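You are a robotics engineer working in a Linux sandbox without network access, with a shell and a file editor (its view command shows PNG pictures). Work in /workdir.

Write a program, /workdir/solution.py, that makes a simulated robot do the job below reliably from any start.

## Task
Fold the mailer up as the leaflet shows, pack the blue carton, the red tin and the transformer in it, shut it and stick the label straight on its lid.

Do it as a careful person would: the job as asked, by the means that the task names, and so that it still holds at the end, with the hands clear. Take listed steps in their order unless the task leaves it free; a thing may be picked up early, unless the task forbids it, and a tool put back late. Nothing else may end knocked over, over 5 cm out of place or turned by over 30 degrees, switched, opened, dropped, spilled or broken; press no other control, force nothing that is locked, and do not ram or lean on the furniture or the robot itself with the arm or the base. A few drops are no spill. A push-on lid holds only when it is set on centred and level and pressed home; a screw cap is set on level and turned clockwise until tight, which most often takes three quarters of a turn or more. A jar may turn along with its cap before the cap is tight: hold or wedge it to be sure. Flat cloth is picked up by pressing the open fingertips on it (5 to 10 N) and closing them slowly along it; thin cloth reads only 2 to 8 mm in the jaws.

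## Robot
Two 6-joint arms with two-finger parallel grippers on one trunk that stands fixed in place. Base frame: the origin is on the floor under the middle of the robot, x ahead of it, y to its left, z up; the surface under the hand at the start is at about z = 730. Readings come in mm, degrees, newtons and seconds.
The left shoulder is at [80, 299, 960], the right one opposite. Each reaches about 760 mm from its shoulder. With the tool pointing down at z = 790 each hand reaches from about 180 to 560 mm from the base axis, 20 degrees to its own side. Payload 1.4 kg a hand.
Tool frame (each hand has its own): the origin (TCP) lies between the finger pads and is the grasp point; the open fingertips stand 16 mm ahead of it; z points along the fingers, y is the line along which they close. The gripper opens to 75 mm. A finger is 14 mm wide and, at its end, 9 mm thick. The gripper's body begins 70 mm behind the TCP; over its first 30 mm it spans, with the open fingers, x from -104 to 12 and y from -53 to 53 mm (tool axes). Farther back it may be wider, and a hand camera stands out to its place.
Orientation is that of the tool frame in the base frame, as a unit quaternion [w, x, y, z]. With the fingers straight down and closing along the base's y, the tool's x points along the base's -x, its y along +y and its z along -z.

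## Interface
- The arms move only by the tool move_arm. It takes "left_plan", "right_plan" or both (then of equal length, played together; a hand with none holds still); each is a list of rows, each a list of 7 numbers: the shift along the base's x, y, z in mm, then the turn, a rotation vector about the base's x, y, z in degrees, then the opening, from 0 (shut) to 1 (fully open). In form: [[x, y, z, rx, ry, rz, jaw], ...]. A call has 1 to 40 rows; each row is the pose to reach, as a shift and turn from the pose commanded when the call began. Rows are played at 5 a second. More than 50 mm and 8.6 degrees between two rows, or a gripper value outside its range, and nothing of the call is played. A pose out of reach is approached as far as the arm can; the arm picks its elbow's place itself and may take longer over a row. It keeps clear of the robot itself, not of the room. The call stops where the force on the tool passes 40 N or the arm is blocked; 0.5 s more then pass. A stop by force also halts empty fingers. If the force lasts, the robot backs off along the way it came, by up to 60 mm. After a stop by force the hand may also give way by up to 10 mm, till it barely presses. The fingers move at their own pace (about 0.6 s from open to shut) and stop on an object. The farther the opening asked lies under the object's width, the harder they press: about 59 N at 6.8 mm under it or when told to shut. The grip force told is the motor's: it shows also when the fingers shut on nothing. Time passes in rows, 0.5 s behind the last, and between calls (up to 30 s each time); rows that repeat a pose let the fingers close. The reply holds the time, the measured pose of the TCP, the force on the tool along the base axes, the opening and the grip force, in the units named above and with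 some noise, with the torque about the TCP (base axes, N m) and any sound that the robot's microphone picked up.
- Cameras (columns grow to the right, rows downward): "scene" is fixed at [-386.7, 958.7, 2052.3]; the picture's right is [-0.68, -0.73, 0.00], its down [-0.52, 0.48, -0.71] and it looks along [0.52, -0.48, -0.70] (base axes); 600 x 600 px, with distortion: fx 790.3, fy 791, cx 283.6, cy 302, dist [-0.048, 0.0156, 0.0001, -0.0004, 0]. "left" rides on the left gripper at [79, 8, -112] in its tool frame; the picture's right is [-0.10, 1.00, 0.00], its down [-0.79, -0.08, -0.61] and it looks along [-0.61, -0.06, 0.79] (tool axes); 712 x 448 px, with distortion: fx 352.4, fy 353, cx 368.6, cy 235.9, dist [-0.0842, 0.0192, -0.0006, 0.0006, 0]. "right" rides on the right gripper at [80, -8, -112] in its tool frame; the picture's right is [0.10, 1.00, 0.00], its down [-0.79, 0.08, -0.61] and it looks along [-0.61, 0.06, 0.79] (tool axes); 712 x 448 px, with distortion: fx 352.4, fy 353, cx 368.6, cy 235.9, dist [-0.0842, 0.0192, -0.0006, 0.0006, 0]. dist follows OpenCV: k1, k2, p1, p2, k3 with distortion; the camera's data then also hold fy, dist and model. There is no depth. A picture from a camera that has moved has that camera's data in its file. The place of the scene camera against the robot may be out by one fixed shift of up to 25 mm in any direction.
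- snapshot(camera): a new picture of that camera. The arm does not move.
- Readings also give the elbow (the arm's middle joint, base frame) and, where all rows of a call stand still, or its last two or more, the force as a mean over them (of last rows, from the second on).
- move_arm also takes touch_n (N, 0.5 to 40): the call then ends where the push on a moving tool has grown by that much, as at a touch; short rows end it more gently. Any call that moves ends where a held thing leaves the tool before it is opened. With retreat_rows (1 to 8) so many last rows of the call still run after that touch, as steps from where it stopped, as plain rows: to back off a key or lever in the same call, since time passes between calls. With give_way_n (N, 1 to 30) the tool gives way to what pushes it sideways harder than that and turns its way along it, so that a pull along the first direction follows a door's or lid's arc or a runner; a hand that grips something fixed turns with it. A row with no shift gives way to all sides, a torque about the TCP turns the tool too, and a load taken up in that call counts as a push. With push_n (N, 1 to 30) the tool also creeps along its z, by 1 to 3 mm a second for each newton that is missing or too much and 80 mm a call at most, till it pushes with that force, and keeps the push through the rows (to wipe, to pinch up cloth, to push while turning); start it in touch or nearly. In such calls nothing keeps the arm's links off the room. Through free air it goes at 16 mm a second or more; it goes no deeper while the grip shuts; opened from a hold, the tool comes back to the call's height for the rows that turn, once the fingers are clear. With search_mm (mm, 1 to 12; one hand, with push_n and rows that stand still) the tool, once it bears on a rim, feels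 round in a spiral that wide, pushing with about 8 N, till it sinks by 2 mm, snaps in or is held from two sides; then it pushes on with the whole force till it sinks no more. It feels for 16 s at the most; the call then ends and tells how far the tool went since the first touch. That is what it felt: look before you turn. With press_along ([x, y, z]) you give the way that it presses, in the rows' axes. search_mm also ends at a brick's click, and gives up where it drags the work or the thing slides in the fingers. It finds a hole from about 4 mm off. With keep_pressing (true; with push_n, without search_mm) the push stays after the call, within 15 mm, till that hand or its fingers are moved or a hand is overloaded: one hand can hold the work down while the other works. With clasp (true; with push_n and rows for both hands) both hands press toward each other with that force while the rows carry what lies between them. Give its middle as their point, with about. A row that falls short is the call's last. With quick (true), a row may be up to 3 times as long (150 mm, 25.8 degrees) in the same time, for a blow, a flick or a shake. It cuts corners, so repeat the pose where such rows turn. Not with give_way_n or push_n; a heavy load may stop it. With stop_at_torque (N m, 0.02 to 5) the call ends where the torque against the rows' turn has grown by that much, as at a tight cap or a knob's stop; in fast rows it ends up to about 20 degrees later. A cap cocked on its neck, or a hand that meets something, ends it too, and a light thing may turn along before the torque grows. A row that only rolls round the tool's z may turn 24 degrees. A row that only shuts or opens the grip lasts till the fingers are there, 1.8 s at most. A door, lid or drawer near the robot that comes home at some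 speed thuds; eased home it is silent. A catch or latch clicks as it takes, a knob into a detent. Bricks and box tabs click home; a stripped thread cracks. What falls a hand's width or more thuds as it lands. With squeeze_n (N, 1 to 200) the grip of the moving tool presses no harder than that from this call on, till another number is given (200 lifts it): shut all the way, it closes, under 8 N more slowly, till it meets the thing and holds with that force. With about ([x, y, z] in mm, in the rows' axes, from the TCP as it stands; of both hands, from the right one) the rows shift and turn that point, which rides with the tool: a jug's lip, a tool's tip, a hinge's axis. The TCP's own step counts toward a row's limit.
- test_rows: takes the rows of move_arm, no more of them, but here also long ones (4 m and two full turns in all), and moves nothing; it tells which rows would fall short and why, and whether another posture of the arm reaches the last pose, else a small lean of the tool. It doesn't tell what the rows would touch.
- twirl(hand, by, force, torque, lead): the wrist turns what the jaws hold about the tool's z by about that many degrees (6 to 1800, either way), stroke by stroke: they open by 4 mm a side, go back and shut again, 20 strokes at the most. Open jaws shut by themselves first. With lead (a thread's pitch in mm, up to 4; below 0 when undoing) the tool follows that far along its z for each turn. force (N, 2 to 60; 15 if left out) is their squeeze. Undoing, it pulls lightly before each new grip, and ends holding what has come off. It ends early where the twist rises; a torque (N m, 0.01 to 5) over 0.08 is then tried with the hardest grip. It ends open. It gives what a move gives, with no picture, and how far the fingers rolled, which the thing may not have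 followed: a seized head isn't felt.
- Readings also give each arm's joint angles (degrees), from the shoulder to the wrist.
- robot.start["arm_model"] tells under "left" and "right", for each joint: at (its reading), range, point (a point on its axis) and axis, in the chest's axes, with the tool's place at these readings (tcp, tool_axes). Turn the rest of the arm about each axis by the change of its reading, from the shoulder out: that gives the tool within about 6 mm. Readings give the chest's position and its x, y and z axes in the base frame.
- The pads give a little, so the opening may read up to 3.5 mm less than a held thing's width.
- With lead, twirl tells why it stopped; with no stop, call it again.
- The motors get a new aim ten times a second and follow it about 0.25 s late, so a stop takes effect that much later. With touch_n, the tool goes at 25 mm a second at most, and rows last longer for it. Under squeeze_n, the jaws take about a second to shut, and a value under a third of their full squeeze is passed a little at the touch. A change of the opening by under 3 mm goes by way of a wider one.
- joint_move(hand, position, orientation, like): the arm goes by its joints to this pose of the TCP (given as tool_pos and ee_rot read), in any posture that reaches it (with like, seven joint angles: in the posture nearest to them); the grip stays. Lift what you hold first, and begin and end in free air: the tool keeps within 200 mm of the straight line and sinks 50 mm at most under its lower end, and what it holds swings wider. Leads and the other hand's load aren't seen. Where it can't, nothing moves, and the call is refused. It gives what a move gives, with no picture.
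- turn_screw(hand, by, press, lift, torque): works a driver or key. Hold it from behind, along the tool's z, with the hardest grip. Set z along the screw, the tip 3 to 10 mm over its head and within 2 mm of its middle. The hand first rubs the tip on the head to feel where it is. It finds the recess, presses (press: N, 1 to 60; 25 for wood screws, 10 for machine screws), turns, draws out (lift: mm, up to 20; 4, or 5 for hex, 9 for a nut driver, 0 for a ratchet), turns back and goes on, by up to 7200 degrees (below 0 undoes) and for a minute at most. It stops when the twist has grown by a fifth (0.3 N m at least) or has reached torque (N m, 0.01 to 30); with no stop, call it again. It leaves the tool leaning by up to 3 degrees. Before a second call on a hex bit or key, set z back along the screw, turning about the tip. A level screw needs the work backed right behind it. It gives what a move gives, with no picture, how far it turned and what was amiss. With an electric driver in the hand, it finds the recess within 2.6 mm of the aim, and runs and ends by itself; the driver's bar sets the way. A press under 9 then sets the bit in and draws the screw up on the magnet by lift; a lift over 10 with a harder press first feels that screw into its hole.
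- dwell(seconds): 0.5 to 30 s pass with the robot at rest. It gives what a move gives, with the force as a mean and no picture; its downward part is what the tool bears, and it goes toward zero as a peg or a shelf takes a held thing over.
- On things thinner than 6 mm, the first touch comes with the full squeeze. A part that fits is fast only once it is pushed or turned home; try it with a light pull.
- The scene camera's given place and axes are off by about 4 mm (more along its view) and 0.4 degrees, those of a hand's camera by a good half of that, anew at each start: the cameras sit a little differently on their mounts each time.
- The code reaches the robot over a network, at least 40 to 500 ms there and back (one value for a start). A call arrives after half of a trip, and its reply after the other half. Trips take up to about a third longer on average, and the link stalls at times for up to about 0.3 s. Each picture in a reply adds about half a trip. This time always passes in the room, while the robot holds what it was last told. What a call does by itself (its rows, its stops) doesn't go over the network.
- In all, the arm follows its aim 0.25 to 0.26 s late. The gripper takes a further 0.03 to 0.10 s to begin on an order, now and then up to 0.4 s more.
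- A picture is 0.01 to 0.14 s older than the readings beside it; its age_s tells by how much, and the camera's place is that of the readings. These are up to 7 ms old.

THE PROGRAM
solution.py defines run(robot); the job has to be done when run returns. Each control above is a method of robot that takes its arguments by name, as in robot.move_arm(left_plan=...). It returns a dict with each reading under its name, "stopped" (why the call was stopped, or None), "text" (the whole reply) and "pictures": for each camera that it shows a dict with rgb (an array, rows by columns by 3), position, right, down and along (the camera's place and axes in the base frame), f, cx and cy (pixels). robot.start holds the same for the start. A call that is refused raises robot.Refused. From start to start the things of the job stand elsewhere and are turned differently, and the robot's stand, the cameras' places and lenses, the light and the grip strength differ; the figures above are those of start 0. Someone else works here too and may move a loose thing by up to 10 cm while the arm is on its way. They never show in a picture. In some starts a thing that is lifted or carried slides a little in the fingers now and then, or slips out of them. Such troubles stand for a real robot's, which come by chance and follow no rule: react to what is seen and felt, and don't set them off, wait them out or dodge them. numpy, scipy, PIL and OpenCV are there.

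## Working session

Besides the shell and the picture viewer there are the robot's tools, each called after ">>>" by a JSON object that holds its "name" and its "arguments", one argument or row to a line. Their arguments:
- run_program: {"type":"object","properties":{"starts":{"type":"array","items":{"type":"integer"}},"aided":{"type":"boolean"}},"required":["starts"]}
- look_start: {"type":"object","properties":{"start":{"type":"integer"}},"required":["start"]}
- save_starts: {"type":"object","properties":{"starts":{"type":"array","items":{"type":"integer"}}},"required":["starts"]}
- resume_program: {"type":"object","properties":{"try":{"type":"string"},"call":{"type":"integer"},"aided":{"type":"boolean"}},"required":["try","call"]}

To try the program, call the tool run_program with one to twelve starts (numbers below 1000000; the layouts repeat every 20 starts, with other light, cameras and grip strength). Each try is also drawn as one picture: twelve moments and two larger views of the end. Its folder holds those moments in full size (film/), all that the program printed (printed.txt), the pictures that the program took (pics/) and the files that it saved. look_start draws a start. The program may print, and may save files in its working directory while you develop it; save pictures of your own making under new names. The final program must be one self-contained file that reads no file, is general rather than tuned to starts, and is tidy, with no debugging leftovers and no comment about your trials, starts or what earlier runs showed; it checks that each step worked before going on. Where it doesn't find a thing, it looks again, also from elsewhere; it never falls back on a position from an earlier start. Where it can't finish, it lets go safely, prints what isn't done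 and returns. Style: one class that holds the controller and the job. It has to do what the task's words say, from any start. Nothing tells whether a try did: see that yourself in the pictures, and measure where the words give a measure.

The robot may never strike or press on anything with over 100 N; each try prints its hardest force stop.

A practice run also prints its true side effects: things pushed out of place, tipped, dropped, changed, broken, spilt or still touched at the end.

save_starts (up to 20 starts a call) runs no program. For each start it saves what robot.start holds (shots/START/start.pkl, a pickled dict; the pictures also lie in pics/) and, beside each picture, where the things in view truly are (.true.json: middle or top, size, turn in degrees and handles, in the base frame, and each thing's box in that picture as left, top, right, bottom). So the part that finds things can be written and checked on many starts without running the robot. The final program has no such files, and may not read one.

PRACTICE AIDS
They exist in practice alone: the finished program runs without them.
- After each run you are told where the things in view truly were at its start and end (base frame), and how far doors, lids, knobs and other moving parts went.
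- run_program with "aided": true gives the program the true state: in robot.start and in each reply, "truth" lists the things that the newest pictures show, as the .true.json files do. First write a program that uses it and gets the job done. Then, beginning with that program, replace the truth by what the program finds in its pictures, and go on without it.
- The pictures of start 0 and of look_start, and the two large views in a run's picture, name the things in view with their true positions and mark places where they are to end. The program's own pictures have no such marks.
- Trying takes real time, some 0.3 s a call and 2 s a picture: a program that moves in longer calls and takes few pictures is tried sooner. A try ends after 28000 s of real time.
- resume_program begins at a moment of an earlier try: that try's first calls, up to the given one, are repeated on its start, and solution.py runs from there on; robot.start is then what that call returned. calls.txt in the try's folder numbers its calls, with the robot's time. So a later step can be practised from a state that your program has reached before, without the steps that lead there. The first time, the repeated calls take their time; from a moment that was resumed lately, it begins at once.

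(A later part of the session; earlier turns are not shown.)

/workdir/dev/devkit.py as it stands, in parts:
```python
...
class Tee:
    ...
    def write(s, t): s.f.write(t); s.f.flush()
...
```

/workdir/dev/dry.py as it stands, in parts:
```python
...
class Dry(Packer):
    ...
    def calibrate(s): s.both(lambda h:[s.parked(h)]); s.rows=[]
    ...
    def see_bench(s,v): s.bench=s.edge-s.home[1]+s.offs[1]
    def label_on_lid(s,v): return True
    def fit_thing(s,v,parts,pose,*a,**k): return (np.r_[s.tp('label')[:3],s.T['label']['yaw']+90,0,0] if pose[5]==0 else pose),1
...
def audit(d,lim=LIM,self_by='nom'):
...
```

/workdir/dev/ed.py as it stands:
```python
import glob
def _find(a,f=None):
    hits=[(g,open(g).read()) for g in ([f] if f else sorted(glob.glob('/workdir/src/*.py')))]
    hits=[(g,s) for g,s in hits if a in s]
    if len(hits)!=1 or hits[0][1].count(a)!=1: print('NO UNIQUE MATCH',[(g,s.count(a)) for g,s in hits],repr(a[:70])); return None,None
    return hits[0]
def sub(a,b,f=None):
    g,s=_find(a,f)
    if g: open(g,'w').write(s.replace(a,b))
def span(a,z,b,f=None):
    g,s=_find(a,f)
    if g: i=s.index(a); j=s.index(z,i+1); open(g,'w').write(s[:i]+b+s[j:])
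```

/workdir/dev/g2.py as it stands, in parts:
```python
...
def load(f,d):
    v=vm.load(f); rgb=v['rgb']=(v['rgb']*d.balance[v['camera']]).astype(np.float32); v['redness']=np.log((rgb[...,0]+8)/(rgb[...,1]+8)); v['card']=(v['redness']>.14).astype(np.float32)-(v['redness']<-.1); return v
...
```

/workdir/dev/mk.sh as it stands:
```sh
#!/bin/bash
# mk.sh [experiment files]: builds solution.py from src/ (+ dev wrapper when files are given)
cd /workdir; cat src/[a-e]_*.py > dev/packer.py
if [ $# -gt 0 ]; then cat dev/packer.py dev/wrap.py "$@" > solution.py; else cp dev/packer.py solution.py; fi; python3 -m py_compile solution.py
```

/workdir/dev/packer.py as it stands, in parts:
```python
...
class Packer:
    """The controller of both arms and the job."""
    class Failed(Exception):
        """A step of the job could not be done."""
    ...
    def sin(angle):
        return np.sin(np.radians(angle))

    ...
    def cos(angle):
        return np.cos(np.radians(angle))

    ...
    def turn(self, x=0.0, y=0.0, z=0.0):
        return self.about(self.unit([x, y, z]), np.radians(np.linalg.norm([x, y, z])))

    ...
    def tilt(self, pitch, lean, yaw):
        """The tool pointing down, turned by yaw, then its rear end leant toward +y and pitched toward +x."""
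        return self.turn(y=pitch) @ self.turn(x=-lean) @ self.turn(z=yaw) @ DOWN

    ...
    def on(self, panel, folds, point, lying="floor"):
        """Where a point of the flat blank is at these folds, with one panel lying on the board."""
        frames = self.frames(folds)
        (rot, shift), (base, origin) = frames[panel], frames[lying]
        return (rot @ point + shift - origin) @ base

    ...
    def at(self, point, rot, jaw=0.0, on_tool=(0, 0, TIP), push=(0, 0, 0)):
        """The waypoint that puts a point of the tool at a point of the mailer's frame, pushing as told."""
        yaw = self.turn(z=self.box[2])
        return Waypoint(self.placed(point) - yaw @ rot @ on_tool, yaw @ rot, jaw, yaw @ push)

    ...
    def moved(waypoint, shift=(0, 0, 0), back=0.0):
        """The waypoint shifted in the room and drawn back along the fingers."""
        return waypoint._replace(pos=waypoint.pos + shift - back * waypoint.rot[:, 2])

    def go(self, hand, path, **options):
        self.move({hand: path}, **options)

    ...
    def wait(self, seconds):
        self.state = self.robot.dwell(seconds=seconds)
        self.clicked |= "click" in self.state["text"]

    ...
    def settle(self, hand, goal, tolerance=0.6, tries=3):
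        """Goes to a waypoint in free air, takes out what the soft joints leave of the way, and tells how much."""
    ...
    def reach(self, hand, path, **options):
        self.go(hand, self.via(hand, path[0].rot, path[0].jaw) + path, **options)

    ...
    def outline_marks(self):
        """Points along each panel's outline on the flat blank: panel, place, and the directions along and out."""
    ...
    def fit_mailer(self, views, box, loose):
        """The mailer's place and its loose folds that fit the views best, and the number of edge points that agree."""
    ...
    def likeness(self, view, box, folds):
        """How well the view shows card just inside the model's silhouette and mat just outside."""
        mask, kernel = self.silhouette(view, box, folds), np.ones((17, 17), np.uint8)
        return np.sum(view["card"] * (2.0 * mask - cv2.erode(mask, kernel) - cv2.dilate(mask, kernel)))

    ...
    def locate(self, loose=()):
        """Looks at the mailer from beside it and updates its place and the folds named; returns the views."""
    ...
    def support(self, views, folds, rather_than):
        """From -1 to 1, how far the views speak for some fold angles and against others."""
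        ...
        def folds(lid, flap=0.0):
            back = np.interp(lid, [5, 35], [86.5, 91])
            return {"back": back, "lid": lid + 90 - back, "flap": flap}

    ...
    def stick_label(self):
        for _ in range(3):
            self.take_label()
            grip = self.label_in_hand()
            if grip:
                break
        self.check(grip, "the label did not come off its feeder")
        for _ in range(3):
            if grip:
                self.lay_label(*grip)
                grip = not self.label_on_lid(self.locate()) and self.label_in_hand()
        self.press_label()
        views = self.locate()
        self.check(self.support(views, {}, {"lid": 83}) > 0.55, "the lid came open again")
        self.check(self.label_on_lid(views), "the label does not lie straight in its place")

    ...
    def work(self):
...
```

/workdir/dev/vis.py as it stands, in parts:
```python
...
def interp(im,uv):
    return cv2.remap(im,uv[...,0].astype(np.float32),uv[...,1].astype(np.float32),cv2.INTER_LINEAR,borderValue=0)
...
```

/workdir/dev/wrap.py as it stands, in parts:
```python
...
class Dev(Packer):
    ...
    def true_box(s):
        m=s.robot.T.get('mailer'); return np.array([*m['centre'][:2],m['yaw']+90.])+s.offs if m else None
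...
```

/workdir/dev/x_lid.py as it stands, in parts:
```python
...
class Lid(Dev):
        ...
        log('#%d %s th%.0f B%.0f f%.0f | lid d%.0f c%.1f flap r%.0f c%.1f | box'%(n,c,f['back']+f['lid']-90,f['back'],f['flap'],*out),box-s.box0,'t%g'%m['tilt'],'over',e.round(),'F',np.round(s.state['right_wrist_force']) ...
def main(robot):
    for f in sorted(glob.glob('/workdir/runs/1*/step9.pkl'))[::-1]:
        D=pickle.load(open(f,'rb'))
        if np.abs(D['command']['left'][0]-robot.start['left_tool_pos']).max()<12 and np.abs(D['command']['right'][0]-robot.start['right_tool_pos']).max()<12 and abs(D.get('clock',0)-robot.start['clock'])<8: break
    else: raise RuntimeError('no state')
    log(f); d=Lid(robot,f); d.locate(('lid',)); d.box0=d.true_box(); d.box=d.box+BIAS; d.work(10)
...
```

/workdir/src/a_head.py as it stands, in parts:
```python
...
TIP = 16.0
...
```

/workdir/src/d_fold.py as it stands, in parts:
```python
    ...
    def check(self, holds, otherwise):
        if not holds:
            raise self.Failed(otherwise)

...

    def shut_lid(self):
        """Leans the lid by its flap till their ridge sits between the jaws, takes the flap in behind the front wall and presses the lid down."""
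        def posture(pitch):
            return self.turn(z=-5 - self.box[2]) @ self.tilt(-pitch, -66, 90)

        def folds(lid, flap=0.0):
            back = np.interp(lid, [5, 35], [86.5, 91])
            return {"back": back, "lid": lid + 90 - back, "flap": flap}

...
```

```bash
cd /workdir
sed -n '/== step 9/,$p' runs/104_start35/log.txt | grep "support\|located\|== step\|shut_lid:30\|locate:3" | cut -c1-130 | head -14
cat > dev/l2.py <<'E'
import sys,glob,pickle,time; sys.path.insert(0,'/workdir/dev')
from packer import *; from vm import load
np.set_printoptions(precision=1,suppress=True,linewidth=170)
for run in sorted(sum((glob.glob('runs/'+a) for a in sys.argv[1:]),[])):
    try: D=pickle.load(open(run+'/step9.pkl','rb'))
    except: continue
    s=Packer.__new__(Packer); s.__dict__.update(D); s.marks=s.outline_marks()
    fs=[f for f in sorted(glob.glob(run+'/views/*.pkl')) if int(f.split('/')[-1][:3])>D['ncalls']]
    V=[load(f) for f in fs]; k=0; n=0
    while k+1<len(V) and n<3:
        a,b=V[k],V[k+1]
        if not(a['camera']=='left' and b['camera']=='right' and a['caller'].startswith('locate')): k+=1; continue
        k+=2; n+=1; T=b['T']; th=T['mailer back wall']['now']+T['mailer lid']['now']-90; fl=T['mailer tuck flap']['now']
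        tb=np.array([*T['mailer']['centre'][:2],T['mailer']['yaw']+90])+b['offs']
        s.box=a['box']; s.folds={**a['folds'],'front':85,'back':88,'lid':93,'flap':86}; t0=time.time()
        s.box,_,ag=s.fit_mailer([a,b],s.box,('front',))
        sup=s.support([a,b],{},{'lid':83})
        C=[{'lid':l,'flap':86 if l>70 else 65} for l in (*range(3,90,8),93)]
        L=[sum(s.likeness(v,s.box,{**s.folds,**c}) for v in(a,b)) for c in C]; c=C[int(np.argmax(L))]; s.folds.update(c)
        box,f,ag2=s.fit_mailer([a,b],s.box,('lid','flap') if c['lid']<70 else ())
        print(run[5:],'true %.0f/%.0f'%(th,fl),'n',ag,'sup %.2f'%sup,'pick',c['lid']-2,'-> %.0f/%.0f'%(f['lid']-2,f['flap']),'n',ag2,box-tb,'%.1fs'%(time.time()-t0))
E
dev/mk.sh; python3 dev/l2.py '104_start2[0138]' '104_start3[359]' '102_start2[016]' 102_start33
```

```text
== step 9 shutting the lid call 444 clock 912 real 1390
#454 shut_lid:30 M(319,89,742) y-10 t0 lid=21.1 flap=62.9 blue(354,118,755 y80 t0) red (344,45,754 y74 t0) tran(299,59,755 y-9 t0)
#455 locate:3 l e(-0,0,1) F(2,-0,1) w74.7 r e(1,-1,0) F(-1,-1,-0) w74.5
  located [313.4  88.7 -10. ] err [ 0.3  0.1 -0.5] n 336 front 85
  support 0.11 against {'lid': 83}
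#468 shut_lid:30 M(329,128,742) y-8 t0 lid=20.5 flap=54.9 wR=86.3 blue(363,160,755 y82 t0) red (355,83,754 y76 t0) tran(309,95,755
#469 locate:3 l e(-1,1,-0) F(-2,-1,-0) w74.7 r e(1,-1,1) F(0,-0,-1) w75.2
  located [322.3 129.3  -8.2] err [-0.9  1.7 -0.6] n 363 front 87
  support 0.65 against {'lid': 83}
== step 10 the label call 478 clock 977 real 1478
102_start20 true 92/86 n 393 sup 0.85 pick 91 -> 91/86 n 431 [-1.2 -2.8 -0.1] 1.7s
102_start20 true 92/86 n 413 sup 0.85 pick 91 -> 91/86 n 449 [-0.9 -1.2 -0.1] 1.6s
102_start20 true 92/86 n 437 sup 0.85 pick 91 -> 91/86 n 440 [ 0.1 -2.7  0.2] 1.6s
102_start21 true 52/49 n 311 sup -0.85 pick 49 -> 53/48 n 387 [ 1.4  1.2 -0.3] 1.7s
102_start21 true 54/46 n 365 sup -0.85 pick 49 -> 54/45 n 426 [ 0.3  0.2 -0.2] 1.6s
102_start21 true 55/38 n 371 sup -0.85 pick 49 -> 55/-323 n 431 [ 0.3  0.2 -0.2] 1.6s
102_start26 true 80/92 n 376 sup -0.66 pick 81 -> 81/86 n 459 [ 1.7 -0.6  0.2] 1.6s
102_start26 true 81/92 n 401 sup -0.68 pick 81 -> 81/86 n 494 [ 0.9 -0.8  0.2] 1.6s
102_start26 true 81/92 n 394 sup -0.62 pick 81 -> 81/86 n 487 [ 1.3 -0.7  0.2] 1.5s
102_start33 true 92/88 n 390 sup 0.85 pick 91 -> 91/86 n 348 [ 0.1 -3.5  0.5] 1.6s
102_start33 true 77/60 n 262 sup -0.78 pick 57 -> 59/56 n 255 [-0.9 -0.2  0.6] 2.0s
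102_start33 true 66/63 n 300 sup -0.78 pick 57 -> 59/58 n 327 [-1.2 -0.8  0.7] 1.7s
104_start20 true 16/73 n 320 sup 0.13 pick 17 -> 19/78 n 375 [ 0.1 -1.5 -0.1] 1.8s
104_start20 true 16/68 n 348 sup 0.46 pick 17 -> 16/67 n 340 [-1.8 -0.8 -0.9] 1.9s
104_start20 true 16/75 n 260 sup -0.11 pick 17 -> 19/65 n 306 [-1.6 -0.1 -0.2] 1.9s
104_start21 true 92/88 n 416 sup 0.85 pick 91 -> 91/86 n 363 [0.9 1.1 0. ] 1.4s
104_start21 true 92/88 n 418 sup 0.84 pick 91 -> 91/86 n 370 [0.3 0.7 0. ] 1.5s
104_start21 true 92/88 n 408 sup 0.84 pick 91 -> 91/86 n 371 [1.2 0.7 0.3] 1.3s
104_start23 true 20/75 n 371 sup 0.07 pick 25 -> 23/67 n 411 [ 1.6 -1.8  0.3] 1.5s
104_start23 true 16/63 n 364 sup 0.34 pick 17 -> 18/63 n 371 [0.  0.3 0.7] 1.4s
104_start23 true 17/76 n 279 sup -0.19 pick 17 -> 16/65 n 298 [-2.4 -0.9 -0. ] 2.0s
104_start28 true 52/61 n 259 sup -0.85 pick 49 -> 54/55 n 297 [-0.5 -2.7  0.1] 1.8s
104_start28 true 54/61 n 280 sup -0.85 pick 49 -> 56/55 n 348 [ 0.1 -1.1  0.1] 1.8s
104_start28 true 54/60 n 228 sup -0.85 pick 57 -> 57/53 n 293 [ 0.4 -2.  -0.1] 2.0s
104_start33 true 12/64 n 328 sup -0.16 pick 25 -> 23/64 n 358 [ 0.4 -0.7  0.2] 2.0s
104_start33 true 50/64 n 318 sup -0.85 pick 49 -> 52/60 n 335 [-0.6 -0.4  0.6] 1.8s
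104_start35 true 16/63 n 336 sup 0.13 pick 17 -> 14/87 n 408 [ 0.7  0.  -0.5] 1.9s
104_start35 true 23/55 n 363 sup 0.66 pick 25 -> 25/50 n 384 [-0.2  1.5 -0.6] 1.7s
104_start39 true 20/76 n 337 sup 0.24 pick 25 -> 22/71 n 371 [0.5 0.6 0.6] 2.0s
104_start39 true 23/77 n 354 sup 0.53 pick 25 -> 24/73 n 351 [-0.4 -0.1  0.6] 1.8s
104_start39 true 24/62 n 399 sup 0.41 pick 25 -> 26/63 n 398 [-0.9  0.3  0.5] 1.7s
```

```bash
cd /workdir; python3 - <<'E'
p='src/d_fold.py'; t=open(p).read(); i=t.index('    def shut_lid(self):')
t=t[:i]+'''    def at_lid(self, panel, reach, lid, flap, pitch, gap, push):
        """The right hand from the side, with one finger on the lid or its flap at some reach from their crease."""
        back, side = np.interp(lid, [5, 35], [86.5, 91]), 1 if panel == "flap" else -1
        point = self.on(panel, {"back": back, "lid": lid + 90 - back, "flap": flap}, (232 + side * reach, -25, 0))
        return self.at(point, self.turn(z=-5 - self.box[2]) @ self.tilt(-pitch, -66, 90), gap, (7, side * gap / 2, TIP), push)

    def on_lid(self, lid, force=0.0, pitch=0.0, gap=64.0):
        return self.at_lid("lid", 32, lid, 0, pitch, gap, (-force * self.cos(lid), 0, -force * self.sin(lid)))

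    def carry_lid(self):
        """Leans the lid by its flap till their ridge sits between the jaws, then squeezes the flap in behind the front wall."""
        def ridge(lid, flap, gap=48.0, push=(-1.2, 0, -4), slant=None):
            return self.at_lid("flap", 32, lid, flap, max(-30, lid - (slant or 90 - flap / 2)), gap, push)

        rest = self.folds["back"] + self.folds["lid"] - 90
        gripped = min(rest + 16, 58)
        squeezed = np.linspace(max(gripped, 44), max(gripped, 53), 4)
        above = ridge(rest, 38, push=(0, 0, 0), slant=30)
        self.reach("right", [self.moved(above, [0, -80, 30]), above])
        self.settle("right", ridge(rest, 50, push=(0, 0, 0), slant=30))
        self.go("right", [ridge(rest + share * (gripped - rest), flap, push=(-0.3 * force, 0, -force), slant=30 + 16 * share)
                          for share, flap, force in ((0.06, 66, 0.5), (0.37, 78, 2.5), (0.7, 85, 3.5), (1, 88, 4))], step=10, hold=1)
        for lids in np.linspace(gripped, squeezed[0], 5)[1:].reshape(2, 2):
            self.go("right", [ridge(lid, 88) for lid in lids], step=10, hold=1)
        self.go("right", [ridge(lid, flap, gap, (-0.5, 0, -4))
                          for lid, flap, gap in zip(squeezed[1:], (96, 103, 110), (44.9, 41.8, 38.7))], hold=2)
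        for lids in ((58, 63), (68, 72)):
            self.go("right", [ridge(lid, 110, 38.7, (0, 0, -4)) for lid in lids], step=10, hold=1)
        self.go("right", [self.on_lid(lid, 3.5, pitch, gap) for lid, pitch, gap in ((75, 30, 42), (77, 16, 50), (79, 4, 64))], hold=1)

    def see_lid(self):
        """Looks how far the lid has gone; returns the views."""
        views = self.locate(("front",))
        shapes = [{**self.folds, "lid": lid, "flap": 86 if lid > 70 else 65} for lid in (*range(3, 84, 8), 93)]
        self.folds = max(shapes, key=lambda folds: sum(self.likeness(view, self.box, folds) for view in views))
        if self.folds["lid"] < 70:
            self.box, self.folds, _ = self.fit_mailer(views, self.box, ("lid",))
        return views

    def shut_lid(self):
        for force in (10, 14, 18, 18):
            if self.folds["lid"] < 70:
                self.carry_lid()
            else:
                self.reach("right", [self.moved(self.on_lid(68), [0, 0, 50]), self.on_lid(68)])
            self.go("right", [self.on_lid(83, 5), self.on_lid(87, 7), self.on_lid(93, force)], step=8, hold=1)
            self.wait(6)
            self.go("right", [self.on_lid(88), self.on_lid(70), self.on_lid(45), self.moved(self.on_lid(45), [0, -30, 50])])
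            self.folds.update(front=85, back=88, lid=93, flap=86)
            self.see_lid()
            if self.folds["lid"] > 90:
                return
        raise self.Failed("the lid did not stay shut")
'''
open(p,'w').write(t)
import sys; sys.path.insert(0,'/workdir/dev')
from ed import *
sub('''        views = self.locate()
        self.check(self.support(views, {}, {"lid": 83}) > 0.55, "the lid came open again")''','''        views = self.see_lid()
        self.check(self.folds["lid"] > 90, "the lid came open again")''')
E
sed -n '/== step 9/,$p' runs/102_start33/log.txt | grep "lid=\|== step\|support" | cut -c1-120 | head -20; grep -n "^\(41[5-9]\|42\|43\|44\)" runs/102_start33/calls.txt | awk '{printf "%s@%s ",$1,$2}' | cut -c1-600
```

```text
== step 9 shutting the lid call 398 clock 764 real 1216
#400 shut_lid:21 lid=9.9 flap=103 r e(-1,3,5) F(2,1,4) w64.3
#402 shut_lid:23 M(385,113,742) y5 t0 B=87 lid=7.3 flap=130 blue(408,151,755 y-176 t0) red (413,80,754 y154 t0) tran(361
#403 shut_lid:24 M(382,112,742) y5 t0 B=91.3 lid=52.3 flap=137 blue(406,151,755 y-176 t0) tran(358,79,755 y93 t0) r e(-2
#404 shut_lid:25 M(382,113,742) y5 t0 lid=66.5 flap=133 r e(-3,2,0) F(-1,-0,4) w35.5
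#405 shut_lid:26 M(382,114,742) y5 t0 F=84.6 lid=72.2 flap=98.2 r e(-3,1,1) F(2,-0,-0) w60.2
#406 shut_lid:29 lid=91 flap=88.4 r e(1,1,3) F(0,0,9) w62.5
  support 0.85 against {'lid': 80}
== step 10 the label call 418 clock 799 real 1266
#430 label_in_hand:3 lid=55.7 flap=78.7 labe(386,95,871 y-89 t47) r e(-0,-0,-2) F(-1,1,1) w0.0
#438 lay_label:11 lid=81.7 flap=58 labe(390,95,816 y-86 t6) r e(-3,-0,-10) F(-1,-1,5) w0.0
#439 hold_down:8 M(382,114,742) y4 t0 lid=84 flap=45.3 l e(0,0,-4) F(2,1,14) w0.1
#440 lay_label:13 lid=85.2 flap=35.3 labe(389,95,813 y-86 t3) r e(-5,-2,-6) F(1,2,-0) w14.8
#442 lay_label:15 lid=76 flap=59.8 labe(388,95,815 y-86 t13) l e(2,1,-0) F(-0,-0,-2) w0.1
#451 label_in_hand:3 lid=55.9 flap=61.3 r e(1,1,-2) F(-1,1,1) w0.0
#461 lay_label:11 lid=81 labe(387,95,810 y-86 t8) r e(-1,0,-4) F(-1,-0,3) w0.0
#462 hold_down:8 lid=83.8 flap=47 labe(386,95,807 y-86 t5) l e(0,0,-4) F(0,2,14) w0.1
#465 lay_label:15 lid=64.9 flap=62.9 labe(391,95,824 y-86 t24) l e(-0,1,-1) F(-0,-0,-1) w0.1
#474 label_in_hand:3 lid=55.9 r e(1,-1,-1) F(-0,-4,1) w0.0
#483 lay_label:11 lid=80.6 labe(387,95,810 y-86 t8) r e(0,0,-2) F(-0,-1,1) w0.0
42:42@46.9 43:43@47.1 44:44@48.3 415:415@795.3 416:416@796.5 417:417@796.6 418:418@798.8 419:419@802.6 420:420@802.8 421:421@804.0 422:422@804.1 423:423@810.1 424:424@811.4 425:425@812.5 426:426@813.7 427:427@814.8 428:428@817.0 429:429@820.4 430:430@822.9 431:431@825.1 432:432@825.3 433:433@826.5 434:434@826.6 435:435@829.7 436:436@830.8 437:437@831.8 438:438@835.8 439:439@839.9 440:440@841.4 441:441@844.0 442:442@846.9 443:443@849.6 444:444@851.3 445:445@851.5 446:446@852.6 447:447@852.8 448:448@853.0 449:449@854.2 
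```

```bash
cd /workdir; python3 - <<'E'
p='src/d_fold.py'; t=open(p).read(); i=t.index('    def shut_lid(self):')
t=t[:i]+'''    def press_lid(self, path, seconds):
        """Presses the lid down along a path of angles and forces, and leaves it free to rise again."""
        self.go("right", [self.on_lid(*pose) for pose in path], step=8, hold=1)
        self.wait(seconds)
        self.go("right", [self.on_lid(lid) for lid in (path[-1][0] - 5, 70, 50)] + [self.moved(self.on_lid(50), back=80)])

    def shut_lid(self):
        """Shuts the lid and sees that it stays. The flap holds it by its spring, so one that has let go is first bent back."""
        for force in (10, 14, 18, 18):
            if self.folds["lid"] > 45:
                self.reach("right", [self.moved(self.on_lid(42), back=80), self.on_lid(42)])
            if 45 < self.folds["lid"] < 70:
                self.press_lid([(60, 1), (72, 3), (83, 8)], 2)
                self.see_lid()
            if self.folds["lid"] < 70:
                self.carry_lid()
            self.press_lid([(83, 5), (87, 7), (93, force)], 6)
            self.folds.update(front=85, back=88, lid=93, flap=86)
            self.wait(30)
            self.see_lid()
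            if self.folds["lid"] > 90:
                return
        raise self.Failed("the lid did not stay shut")
'''
open(p,'w').write(t)
p='dev/x_lid.py'; t=open(p).read(); t=t[:t.index('def main')]+'''    def shut_lid(s): s.box0=s.true_box(); super().shut_lid()
def main(robot): Lid(robot).work()
'''; open(p,'w').write(t)
p='dev/dry.py'; t=open(p).read(); t=t.replace("    def label_on_lid(s,v)","    def see_lid(s): return s.locate()\n    def label_on_lid(s,v)"); open(p,'w').write(t)
E
dev/mk.sh; K=9:11 LIM="shelf=8,arm=3,board=3,joint=0" python3 dev/dry.py 0c20 13c33 15c35 3c23 2>&1 | tail
cat > /tmp/t.py <<'E'
import sys; sys.argv=['x']; sys.path.insert(0,'/workdir/dev')
src=open('/workdir/dev/dry.py').read().split("if __name__")[0]; exec(src)
for n,c in((0,20),(3,23),(15,35)):
  for lid in(25,57,81):
    d=Dry(n,c); d.calibrate(); d.box[0]=max(d.box[0],352); d.folds.update(front=85,back=88,lid=lid,flap=65); d.locate(); d.shut_lid(); print(n,lid,audit(d,dict(shelf=8,arm=3,board=3,joint=0,miss=-3)))
E
python3 /tmp/t.py 2>&1 | tail -12; dev/mk.sh dev/x_lid.py
```

```text
0 peek<see_label#12 r6
3 peek<see_label#12 r6
sim time 147
Traceback (most recent call last):
  File "/tmp/t.py", line 5, in <module>
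    d=Dry(n,c); d.calibrate(); d.box[0]=max(d.box[0],352); d.folds.update(front=85,back=88,lid=lid,flap=65); d.locate(); d.shut_lid(); print(n,lid,audit(d,dict(shelf=8,arm=3,board=3,joint=0,miss=-3)))
                                                                                                                                                   ~~~~~^^^^^^^^^^^^^^^^^^^^^^^^^^^^^^^^^^^^^^^^^^^^^^^
  File "<string>", line 86, in audit
KeyError: 'feeder'
```

```bash
cd /workdir; sed -i 's/dict(shelf=8,arm=3,board=3,joint=0,miss=-3)/{**LIM,"shelf":8,"arm":3,"joint":0}/' /tmp/t.py; python3 /tmp/t.py 2>&1 | tail -12; dev/mk.sh dev/x_lid.py
```

```text
0 25 {}
0 57 {}
0 81 {}
3 25 {}
3 57 {}
3 81 {}
15 25 {}
15 57 {}
15 81 {}
```

>>> {"name": "run_program", "arguments": {
  "starts": [20,23,33,39,28,35,37,21,24,25,27,29],
  "aided": true
}}

```text
start 20: the program ran to its end; ended at 1193 s after 576 calls; force stops 0; side effects: none; picture: runs/106_start20/film.png
truly, at the start (base frame, mm): mailer middle [377.0, 174.0, 742.0], turned -91.0 degrees; blue carton middle [608.0, 436.0, 752.0], turned -58.0 degrees; mailer inside top [381.0, 174.0, 744.0], turned -91.0 degrees; red tin middle [494.0, 436.0, 751.0], turned -180.0 degrees; transformer middle [636.0, 305.0, 752.0], turned -98.0 degrees; label middle [542.0, -103.0, 816.0], turned -91.0 degrees; mailer left front ear middle [292.0, 291.0, 742.0], turned to -0.0 degrees (shut 90.0, open 0.0); mailer right front ear middle [289.0, 59.0, 742.0], turned to -0.0 degrees (shut 90.0, open 0.0); mailer left wall top middle [379.0, 329.0, 742.0], turned to -0.0 degrees (shut 90.0, open 0.0); mailer left inner wall middle [379.0, 361.0, 742.0], turned to -0.0 degrees (shut 90.0, open 0.0); mailer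 left outer wall middle [379.0, 296.0, 742.0], turned to 0.0 degrees (shut 90.0, open 0.0); mailer right inner wall middle [375.0, -13.0, 742.0], turned to -0.0 degrees (shut 90.0, open 0.0); mailer right wall top middle [375.0, 19.0, 742.0], turned to -0.0 degrees (shut 90.0, open 0.0); mailer right outer wall middle [376.0, 51.0, 742.0], turned to 0.0 degrees (shut 90.0, open 0.0); mailer front wall middle [290.0, 175.0, 742.0], turned to 0.0 degrees (shut 90.0, open 0.0); mailer left back ear middle [465.0, 289.0, 742.0], turned to 0.0 degrees (shut 90.0, open 0.0)
truly, at the end (base frame, mm): mailer middle [387.0, 176.0, 742.0], turned -86.0 degrees; red tin middle [415.0, 141.0, 754.0], turned -174.0 degrees; transformer middle [362.0, 144.0, 755.0], turned -85.0 degrees; label middle [542.0, -103.0, 816.0], turned -91.0 degrees; mailer left lid wing middle [379.0, 257.0, 816.0], turned to 90.2 degrees (shut 90.0, open 0.0); mailer left wall top middle [381.0, 266.0, 800.0], turned to 93.1 degrees (shut 90.0, open 0.0); mailer right lid wing middle [390.0, 93.0, 816.0], turned to 88.0 degrees (shut 90.0, open 0.0); mailer right wall top middle [394.0, 86.0, 800.0], turned to 91.4 degrees (shut 90.0, open 0.0); mailer left outer wall middle [381.0, 269.0, 772.0], turned to 89.5 degrees (shut 90.0, open 0.0); mailer left front ear middle [349.0, 263.0, 770.0], turned to 89.5 degrees (shut 90.0, open 0.0); mailer left inner wall middle [381.0, 262.0, 772.0], turned to 86.2 degrees (shut 90.0, open 0.0); mailer right outer wall middle [394.0, 82.0, 772.0], turned to 89.5 degrees (shut 90.0, open 0.0); mailer right front ear middle [361.0, 83.0, 770.0], turned to 89.5 degrees (shut 90.0, open 0.0); mailer right inner wall middle [393.0, 89.0, 772.0], turned to 87.9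 degrees (shut 90.0, open 0.0); mailer tuck flap middle [326.0, 171.0, 858.0], turned to 50.8 degrees (shut 90.0, open 0.0); mailer lid middle [397.0, 176.0, 833.0], turned to 54.3 degrees (shut 90.0, open 0.0)
truly, parts that move: mailer left front ear turns from 90 (shut) to 0 (open) degrees: -0 at the start, -12.5 to 167 on the way, 89.5 at the end; mailer right front ear turns from 90 (shut) to 0 (open) degrees: -0 at the start, -12.5 to 159.2 on the way, 89.5 at the end; mailer left wall top turns from 90 (shut) to 0 (open) degrees: -0 at the start, -0 to 97.4 on the way, 93.1 at the end; mailer left inner wall turns from 90 (shut) to 0 (open) degrees: -0 at the start, -0 to 104.2 on the way, 86.2 at the end; mailer left outer wall turns from 90 (shut) to 0 (open) degrees: 0 at the start, -0.6 to 90.6 on the way, 89.5 at the end; mailer right inner wall turns from 90 (shut) to 0 (open) degrees: -0 at the start, -0 to 100.9 on the way, 87.9 at the end; mailer right wall top turns from 90 (shut) to 0 (open) degrees: -0 at the start, -0 to 98.8 on the way, 91.4 at the end; mailer right outer wall turns from 90 (shut) to 0 (open) degrees: 0 at the start, 0 to 90.5 on the way, 89.5 at the end

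start 23: the program ran to its end; ended at 1161 s after 558 calls; force stops 0; side effects: none; picture: runs/106_start23/film.png
truly, at the start (base frame, mm): mailer middle [422.0, 54.0, 742.0], turned -89.0 degrees; blue carton middle [658.0, 344.0, 752.0], turned -112.0 degrees; mailer inside top [426.0, 54.0, 744.0], turned -89.0 degrees; red tin middle [689.0, 246.0, 751.0], turned 155.0 degrees; transformer middle [472.0, 356.0, 752.0], turned 133.0 degrees; label middle [595.0, -218.0, 816.0], turned -89.0 degrees; mailer right front ear middle [337.0, -63.0, 742.0], turned to -0.0 degrees (shut 90.0, open 0.0); mailer front wall middle [334.0, 53.0, 742.0], turned to 0.0 degrees (shut 90.0, open 0.0); mailer left front ear middle [333.0, 169.0, 742.0], turned to -0.0 degrees (shut 90.0, open 0.0); mailer left inner wall middle [419.0, 241.0, 742.0], turned to -0.0 degrees (shut 90.0, open 0.0); mailer right outer wall middle [424.0, -68.0, 742.0], turned to 0.0 degrees (shut 90.0, open 0.0); mailer left wall top middle [419.0, 209.0, 742.0], turned to -0.0 degrees (shut 90.0, open 0.0); mailer right wall top middle [425.0, -100.0, 742.0], turned to -0.0 degrees (shut 90.0, open 0.0); mailer left outer wall middle [420.0, 177.0, 742.0], turned to 0.0 degrees (shut 90.0, open 0.0); mailer right inner wall middle [425.0, -132.0, 742.0], turned to -0.0 degrees (shut 90.0, open 0.0); mailer right back ear middle [511.0, -60.0, 742.0], turned to 0.0 degrees (shut 90.0, open 0.0)
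truly, at the end (base frame, mm): mailer middle [432.0, 55.0, 742.0], turned -86.0 degrees; transformer middle [406.0, 25.0, 755.0], turned 94.0 degrees; label middle [595.0, -218.0, 816.0], turned -89.0 degrees; mailer right lid wing middle [434.0, -27.0, 816.0], turned to 89.9 degrees (shut 90.0, open 0.0); mailer left lid wing middle [423.0, 137.0, 816.0], turned to 89.9 degrees (shut 90.0, open 0.0); mailer right wall top middle [437.0, -35.0, 800.0], turned to 91.4 degrees (shut 90.0, open 0.0); mailer left wall top middle [426.0, 145.0, 800.0], turned to 92.4 degrees (shut 90.0, open 0.0); mailer right outer wall middle [438.0, -38.0, 772.0], turned to 89.5 degrees (shut 90.0, open 0.0); mailer left outer wall middle [425.0, 149.0, 772.0], turned to 89.5 degrees (shut 90.0, open 0.0); mailer right front ear middle [405.0, -37.0, 770.0], turned to 89.5 degrees (shut 90.0, open 0.0); mailer left front ear middle [393.0, 143.0, 770.0], turned to 89.5 degrees (shut 90.0, open 0.0); mailer right inner wall middle [437.0, -31.0, 772.0], turned to 87.9 degrees (shut 90.0, open 0.0); mailer left inner wall middle [426.0, 141.0, 772.0], turned to 86.9 degrees (shut 90.0, open 0.0); mailer tuck flap middle [370.0, 51.0, 858.0], turned to 50.5 degrees (shut 90.0, open 0.0); mailer lid middle [442.0, 56.0, 833.0], turned to 54.1 degrees (shut 90.0, open 0.0); label feeder middle [633.0, -217.0, 778.0], turned -89.0 degrees
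truly, parts that move: mailer right front ear turns from 90 (shut) to 0 (open) degrees: -0 at the start, -14.9 to 164.6 on the way, 89.5 at the end; mailer front wall turns from 90 (shut) to 0 (open) degrees: 0 at the start, 0 to 143.4 on the way, 91.3 at the end; mailer left front ear turns from 90 (shut) to 0 (open) degrees: -0 at the start, -14.9 to 167.2 on the way, 89.5 at the end; mailer left inner wall turns from 90 (shut) to 0 (open) degrees: -0 at the start, -0 to 110.5 on the way, 86.9 at the end; mailer right outer wall turns from 90 (shut) to 0 (open) degrees: 0 at the start, 0 to 90.5 on the way, 89.5 at the end; mailer left wall top turns from 90 (shut) to 0 (open) degrees: -0 at the start, -0 to 98.3 on the way, 92.4 at the end; mailer right wall top turns from 90 (shut) to 0 (open) degrees: -0 at the start, -0 to 98.3 on the way, 91.4 at the end; mailer left outer wall turns from 90 (shut) to 0 (open) degrees: 0 at the start, -1.2 to 90.5 on the way, 89.5 at the end

start 33: the program ran to its end; ended at 1136 s after 600 calls; force stops 0; side effects: none; picture: runs/106_start33/film.png
truly, at the start (base frame, mm): mailer middle [374.0, 115.0, 742.0], turned -90.0 degrees; blue carton middle [670.0, 416.0, 749.0], turned -171.0 degrees; mailer inside top [378.0, 115.0, 744.0], turned -90.0 degrees; red tin middle [514.0, 347.0, 751.0], turned 151.0 degrees; transformer middle [449.0, 460.0, 752.0], turned 172.0 degrees; label middle [542.0, -160.0, 816.0], turned -90.0 degrees; mailer left inner wall middle [374.0, 302.0, 742.0], turned to -0.0 degrees (shut 90.0, open 0.0); mailer right front ear middle [287.0, -1.0, 742.0], turned to -0.0 degrees (shut 90.0, open 0.0); mailer left wall top middle [374.0, 270.0, 742.0], turned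 to -0.0 degrees (shut 90.0, open 0.0); mailer left front ear middle [287.0, 231.0, 742.0], turned to -0.0 degrees (shut 90.0, open 0.0); mailer right outer wall middle [374.0, -8.0, 742.0], turned to 0.0 degrees (shut 90.0, open 0.0); mailer left outer wall middle [374.0, 238.0, 742.0], turned to 0.0 degrees (shut 90.0, open 0.0); mailer right wall top middle [374.0, -40.0, 742.0], turned to -0.0 degrees (shut 90.0, open 0.0); mailer right inner wall middle [374.0, -72.0, 742.0], turned to -0.0 degrees (shut 90.0, open 0.0); mailer front wall middle [286.0, 115.0, 742.0], turned to 0.0 degrees (shut 90.0, open 0.0); mailer left back ear middle [461.0, 231.0, 742.0], turned to 0.0 degrees (shut 90.0, open 0.0)
truly, at the end (base frame, mm): mailer middle [385.0, 111.0, 742.0], turned -86.0 degrees; red tin middle [414.0, 76.0, 754.0], turned 162.0 degrees; transformer middle [361.0, 80.0, 755.0], turned 95.0 degrees; label middle [542.0, -160.0, 816.0], turned -90.0 degrees; mailer right lid wing middle [388.0, 29.0, 816.0], turned to 88.8 degrees (shut 90.0, open 0.0); mailer left lid wing middle [376.0, 193.0, 816.0], turned to 89.2 degrees (shut 90.0, open 0.0); mailer right wall top middle [392.0, 21.0, 801.0], turned to 88.4 degrees (shut 90.0, open 0.0); mailer left wall top middle [379.0, 201.0, 800.0], turned to 92.2 degrees (shut 90.0, open 0.0); mailer right outer wall middle [392.0, 18.0, 772.0], turned to 89.5 degrees (shut 90.0, open 0.0); mailer left outer wall middle [378.0, 205.0, 772.0], turned to 89.5 degrees (shut 90.0, open 0.0); mailer right front ear middle [359.0, 19.0, 770.0], turned to 89.5 degrees (shut 90.0, open 0.0); mailer left front ear middle [346.0, 199.0, 770.0], turned to 89.5 degrees (shut 90.0, open 0.0); mailer right inner wall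 middle [391.0, 25.0, 772.0], turned to 90.9 degrees (shut 90.0, open 0.0); mailer left inner wall middle [379.0, 198.0, 772.0], turned to 87.1 degrees (shut 90.0, open 0.0); mailer tuck flap middle [324.0, 107.0, 858.0], turned to 52.1 degrees (shut 90.0, open 0.0); mailer lid middle [395.0, 112.0, 833.0], turned to 54.1 degrees (shut 90.0, open 0.0)
truly, parts that move: mailer left inner wall turns from 90 (shut) to 0 (open) degrees: -0 at the start, -0 to 111.1 on the way, 87.1 at the end; mailer right front ear turns from 90 (shut) to 0 (open) degrees: -0 at the start, -10.8 to 158.1 on the way, 89.5 at the end; mailer left wall top turns from 90 (shut) to 0 (open) degrees: -0 at the start, -0 to 97.8 on the way, 92.2 at the end; mailer left front ear turns from 90 (shut) to 0 (open) degrees: -0 at the start, -10.8 to 167.9 on the way, 89.5 at the end; mailer right outer wall turns from 90 (shut) to 0 (open) degrees: 0 at the start, 0 to 90.5 on the way, 89.5 at the end; mailer left outer wall turns from 90 (shut) to 0 (open) degrees: 0 at the start, -1.2 to 90.5 on the way, 89.5 at the end; mailer right wall top turns from 90 (shut) to 0 (open) degrees: -0 at the start, -0 to 98.2 on the way, 88.4 at the end; mailer right inner wall turns from 90 (shut) to 0 (open) degrees: -0 at the start, -0 to 111.7 on the way, 90.9 at the end

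start 39: the program ran to its end; ended at 804 s after 391 calls; force stops 2, the hardest at 52 N; side effects: spares box lid is still touched; spares box flap is still touched; picture: runs/106_start39/film.png
truly, at the start (base frame, mm): mailer middle [372.0, 172.0, 742.0], turned -90.0 degrees; blue carton middle [612.0, 353.0, 752.0], turned -47.0 degrees; mailer inside top [376.0, 172.0, 744.0], turned -90.0 degrees; red tin middle [491.0, 373.0, 751.0], turned 141.0 degrees; transformer middle [393.0, 452.0, 752.0], turned 134.0 degrees; label middle [539.0, -104.0, 816.0], turned -90.0 degrees; mailer right front ear middle [285.0, 56.0, 742.0], turned to -0.0 degrees (shut 90.0, open 0.0); mailer right inner wall middle [371.0, -15.0, 742.0], turned to -0.0 degrees (shut 90.0, open 0.0); mailer right wall top middle [371.0, 17.0, 742.0], turned to -0.0 degrees (shut 90.0, open 0.0); mailer right outer wall middle [371.0, 49.0, 742.0], turned to 0.0 degrees (shut 90.0, open 0.0); mailer left front ear middle [285.0, 288.0, 742.0], turned to -0.0 degrees (shut 90.0, open 0.0); mailer front wall middle [284.0, 172.0, 742.0], turned to 0.0 degrees (shut 90.0, open 0.0); mailer left inner wall middle [372.0, 358.0, 742.0], turned to -0.0 degrees (shut 90.0, open 0.0); mailer left wall top middle [372.0, 326.0, 742.0], turned to -0.0 degrees (shut 90.0, open 0.0); mailer right back ear middle [458.0, 55.0, 742.0], turned to 0.0 degrees (shut 90.0, open 0.0); mailer left outer wall middle [372.0, 294.0, 742.0], turned to 0.0 degrees (shut 90.0, open 0.0)
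truly, at the end (base frame, mm): mailer middle [420.0, 194.0, 742.0], turned -82.0 degrees; label middle [539.0, -104.0, 816.0], turned -90.0 degrees; mailer lid middle [431.0, 195.0, 821.0], turned to 74.7 degrees (shut 90.0, open 0.0); mailer tuck flap middle [369.0, 187.0, 818.0], turned to 89.1 degrees (shut 90.0, open 0.0); mailer right lid wing middle [434.0, 112.0, 801.0], turned to 89.3 degrees (shut 90.0, open 0.0); mailer right wall top middle [432.0, 104.0, 801.0], turned to 87.1 degrees (shut 90.0, open 0.0); mailer front wall middle [359.0, 185.0, 771.0], turned to 84.2 degrees (shut 90.0, open 0.0); mailer right front ear middle [397.0, 100.0, 773.0], turned to 89.5 degrees (shut 90.0, open 0.0); mailer right outer wall middle [433.0, 101.0, 772.0], turned to 89.5 degrees (shut 90.0, open 0.0); mailer back wall middle [481.0, 202.0, 772.0], turned to 84.1 degrees (shut 90.0, open 0.0); packing board middle [442.0, 171.0, 735.0], turned -90.0 degrees; mailer left lid wing middle [411.0, 275.0, 801.0], turned to 89.5 degrees (shut 90.0, open 0.0); mailer left wall top middle [408.0, 283.0, 801.0], turned to 89.4 degrees (shut 90.0, open 0.0); mailer left front ear middle [372.0, 278.0, 773.0], turned to 89.5 degrees (shut 90.0, open 0.0); mailer left outer wall middle [407.0, 286.0, 772.0], turned to 89.4 degrees (shut 90.0, open 0.0); mailer left back ear middle [443.0, 288.0, 773.0], turned to 89.5 degrees (shut 90.0, open 0.0)
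truly, parts that move: mailer right front ear turns from 90 (shut) to 0 (open) degrees: -0 at the start, -12.2 to 160.3 on the way, 89.5 at the end; mailer right inner wall turns from 90 (shut) to 0 (open) degrees: -0 at the start, -0 to 112 on the way, 92.1 at the end; mailer right wall top turns from 90 (shut) to 0 (open) degrees: -0 at the start, -0 to 95.6 on the way, 87.1 at the end; mailer right outer wall turns from 90 (shut) to 0 (open) degrees: 0 at the start, 0 to 90.5 on the way, 89.5 at the end; mailer left front ear turns from 90 (shut) to 0 (open) degrees: -0 at the start, -12.2 to 163.3 on the way, 89.5 at the end; mailer front wall turns from 90 (shut) to 0 (open) degrees: 0 at the start, 0 to 142.2 on the way, 84.2 at the end; mailer left inner wall turns from 90 (shut) to 0 (open) degrees: -0 at the start, -0 to 109.9 on the way, 85.6 at the end; mailer left wall top turns from 90 (shut) to 0 (open) degrees: -0 at the start, -0 to 95.9 on the way, 89.4 at the end

start 28: the program ran to its end; ended at 1127 s after 626 calls; force stops 0; side effects: none; picture: runs/106_start28/film.png
truly, at the start (base frame, mm): mailer middle [324.0, 65.0, 742.0], turned -90.0 degrees; blue carton middle [412.0, 354.0, 752.0], turned 91.0 degrees; mailer inside top [328.0, 65.0, 744.0], turned -90.0 degrees; red tin middle [593.0, 236.0, 751.0], turned 111.0 degrees; transformer middle [483.0, 258.0, 752.0], turned -102.0 degrees; label middle [492.0, -210.0, 816.0], turned -90.0 degrees; mailer right front ear middle [237.0, -51.0, 742.0], turned to -0.0 degrees (shut 90.0, open 0.0); mailer right outer wall middle [324.0, -58.0, 742.0], turned to 0.0 degrees (shut 90.0, open 0.0); mailer right wall top middle [324.0, -90.0, 742.0], turned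 to -0.0 degrees (shut 90.0, open 0.0); mailer right inner wall middle [324.0, -122.0, 742.0], turned to -0.0 degrees (shut 90.0, open 0.0); cable reeler supply drum middle [70.0, 680.0, 1030.0], turned to 0.0 degrees (shut 0.0, open 360.0); mailer front wall middle [236.0, 65.0, 742.0], turned to 0.0 degrees (shut 90.0, open 0.0); mailer right back ear middle [411.0, -51.0, 742.0], turned to 0.0 degrees (shut 90.0, open 0.0); packing board middle [394.0, 65.0, 735.0], turned -90.0 degrees; mailer back wall middle [412.0, 65.0, 742.0], turned to -0.0 degrees (shut 90.0, open 0.0); mailer right lid wing middle [500.0, -39.0, 742.0], turned to 0.0 degrees (shut 90.0, open 0.0)
truly, at the end (base frame, mm): mailer middle [372.0, 60.0, 742.0], turned -89.0 degrees; blue carton middle [394.0, 100.0, 755.0], turned 91.0 degrees; transformer middle [349.0, 32.0, 755.0], turned -90.0 degrees; label middle [492.0, -210.0, 816.0], turned -90.0 degrees; mailer right lid wing middle [370.0, -22.0, 816.0], turned to 90.9 degrees (shut 90.0, open 0.0); mailer right wall top middle [373.0, -30.0, 801.0], turned to 89.2 degrees (shut 90.0, open 0.0); mailer left lid wing middle [368.0, 142.0, 816.0], turned to 88.9 degrees (shut 90.0, open 0.0); mailer left wall top middle [370.0, 150.0, 800.0], turned to 93.0 degrees (shut 90.0, open 0.0); mailer right outer wall middle [373.0, -34.0, 772.0], turned to 89.5 degrees (shut 90.0, open 0.0); mailer right front ear middle [341.0, -31.0, 770.0], turned to 89.5 degrees (shut 90.0, open 0.0); mailer left outer wall middle [370.0, 153.0, 772.0], turned to 89.5 degrees (shut 90.0, open 0.0); mailer right inner wall middle [373.0, -27.0, 772.0], turned to 90.1 degrees (shut 90.0, open 0.0); mailer left front ear middle [338.0, 149.0, 770.0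], turned to 89.5 degrees (shut 90.0, open 0.0); mailer left inner wall middle [370.0, 146.0, 772.0], turned to 86.3 degrees (shut 90.0, open 0.0); label feeder middle [530.0, -210.0, 778.0], turned -90.0 degrees; mailer tuck flap middle [310.0, 59.0, 859.0], turned to 49.4 degrees (shut 90.0, open 0.0)
truly, parts that move: mailer right front ear turns from 90 (shut) to 0 (open) degrees: -0 at the start, -15.9 to 163.9 on the way, 89.5 at the end; mailer right outer wall turns from 90 (shut) to 0 (open) degrees: 0 at the start, 0 to 90.5 on the way, 89.5 at the end; mailer right wall top turns from 90 (shut) to 0 (open) degrees: -0 at the start, -0.1 to 96.8 on the way, 89.2 at the end; mailer right inner wall turns from 90 (shut) to 0 (open) degrees: -0 at the start, -0 to 111.5 on the way, 90.1 at the end; cable reeler supply drum turns from 0 (shut) to 360 (open) degrees: 0 at the start, 0 to 0 on the way, 0 at the end; mailer front wall turns from 90 (shut) to 0 (open) degrees: 0 at the start, 0 to 143.6 on the way, 91.3 at the end; mailer right back ear turns from 90 (shut) to 0 (open) degrees: 0 at the start, -0.9 to 158.2 on the way, 89.5 at the end; mailer back wall turns from 90 (shut) to 0 (open) degrees: -0 at the start, -0 to 134.8 on the way, 91.3 at the end

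start 35: the program ran to its end; ended at 1071 s after 493 calls; force stops 0; side effects: none; picture: runs/106_start35/film.png
truly, at the start (base frame, mm): mailer middle [328.0, 75.0, 742.0], turned -92.0 degrees; blue carton middle [359.0, 373.0, 752.0], turned 130.0 degrees; mailer inside top [332.0, 75.0, 744.0], turned -92.0 degrees; red tin middle [617.0, 345.0, 751.0], turned 80.0 degrees; transformer middle [453.0, 263.0, 752.0], turned -63.0 degrees; label middle [489.0, -205.0, 816.0], turned -92.0 degrees; mailer right front ear middle [238.0, -39.0, 742.0], turned to -0.0 degrees (shut 90.0, open 0.0); mailer left inner wall middle [333.0, 261.0, 742.0], turned to -0.0 degrees (shut 90.0, open 0.0); mailer right outer wall middle [325.0, -48.0, 742.0], turned to 0.0 degrees (shut 90.0, open 0.0); mailer left wall top middle [333.0, 229.0, 742.0], turned to -0.0 degrees (shut 90.0, open 0.0); mailer right wall top middle [324.0, -80.0, 742.0], turned to -0.0 degrees (shut 90.0, open 0.0); mailer right inner wall middle [323.0, -112.0, 742.0], turned to -0.0 degrees (shut 90.0, open 0.0); mailer left outer wall middle [332.0, 197.0, 742.0], turned to 0.0 degrees (shut 90.0, open 0.0); mailer front wall middle [241.0, 77.0, 742.0], turned to 0.0 degrees (shut 90.0, open 0.0); mailer left back ear middle [418.0, 188.0, 742.0], turned to 0.0 degrees (shut 90.0, open 0.0); mailer right back ear middle [412.0, -44.0, 742.0], turned to 0.0 degrees (shut 90.0, open 0.0)
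truly, at the end (base frame, mm): mailer middle [363.0, 68.0, 742.0], turned -86.0 degrees; label middle [364.0, 52.0, 800.0], turned -86.0 degrees; mailer left wall top middle [357.0, 158.0, 800.0], turned to 90.8 degrees (shut 90.0, open 0.0); mailer left front ear middle [321.0, 155.0, 773.0], turned to 89.5 degrees (shut 90.0, open 0.0); mailer left outer wall middle [356.0, 161.0, 772.0], turned to 89.5 degrees (shut 90.0, open 0.0); mailer left lid wing middle [357.0, 149.0, 777.0], turned to 89.7 degrees (shut 90.0, open 0.0); mailer left inner wall middle [357.0, 154.0, 772.0], turned to 88.4 degrees (shut 90.0, open 0.0); label feeder middle [527.0, -206.0, 778.0], turned -92.0 degrees; mailer right wall top middle [369.0, -22.0, 801.0], turned to 87.2 degrees (shut 90.0, open 0.0); mailer right front ear middle [333.0, -25.0, 773.0], turned to 89.5 degrees (shut 90.0, open 0.0); mailer lid middle [363.0, 68.0, 798.0], turned to 91.0 degrees (shut 90.0, open 0.0); mailer right outer wall middle [369.0, -26.0, 772.0], turned to 89.5 degrees (shut 90.0, open 0.0); mailer right inner wall middle [369.0, -19.0, 772.0], turned to 92.1 degrees (shut 90.0, open 0.0); mailer right lid wing middle [368.0, -14.0, 777.0], turned to 89.6 degrees (shut 90.0, open 0.0); mailer front wall middle [301.0, 63.0, 771.0], turned to 84.5 degrees (shut 90.0, open 0.0); mailer tuck flap middle [306.0, 64.0, 770.0], turned to 88.5 degrees (shut 90.0, open 0.0)
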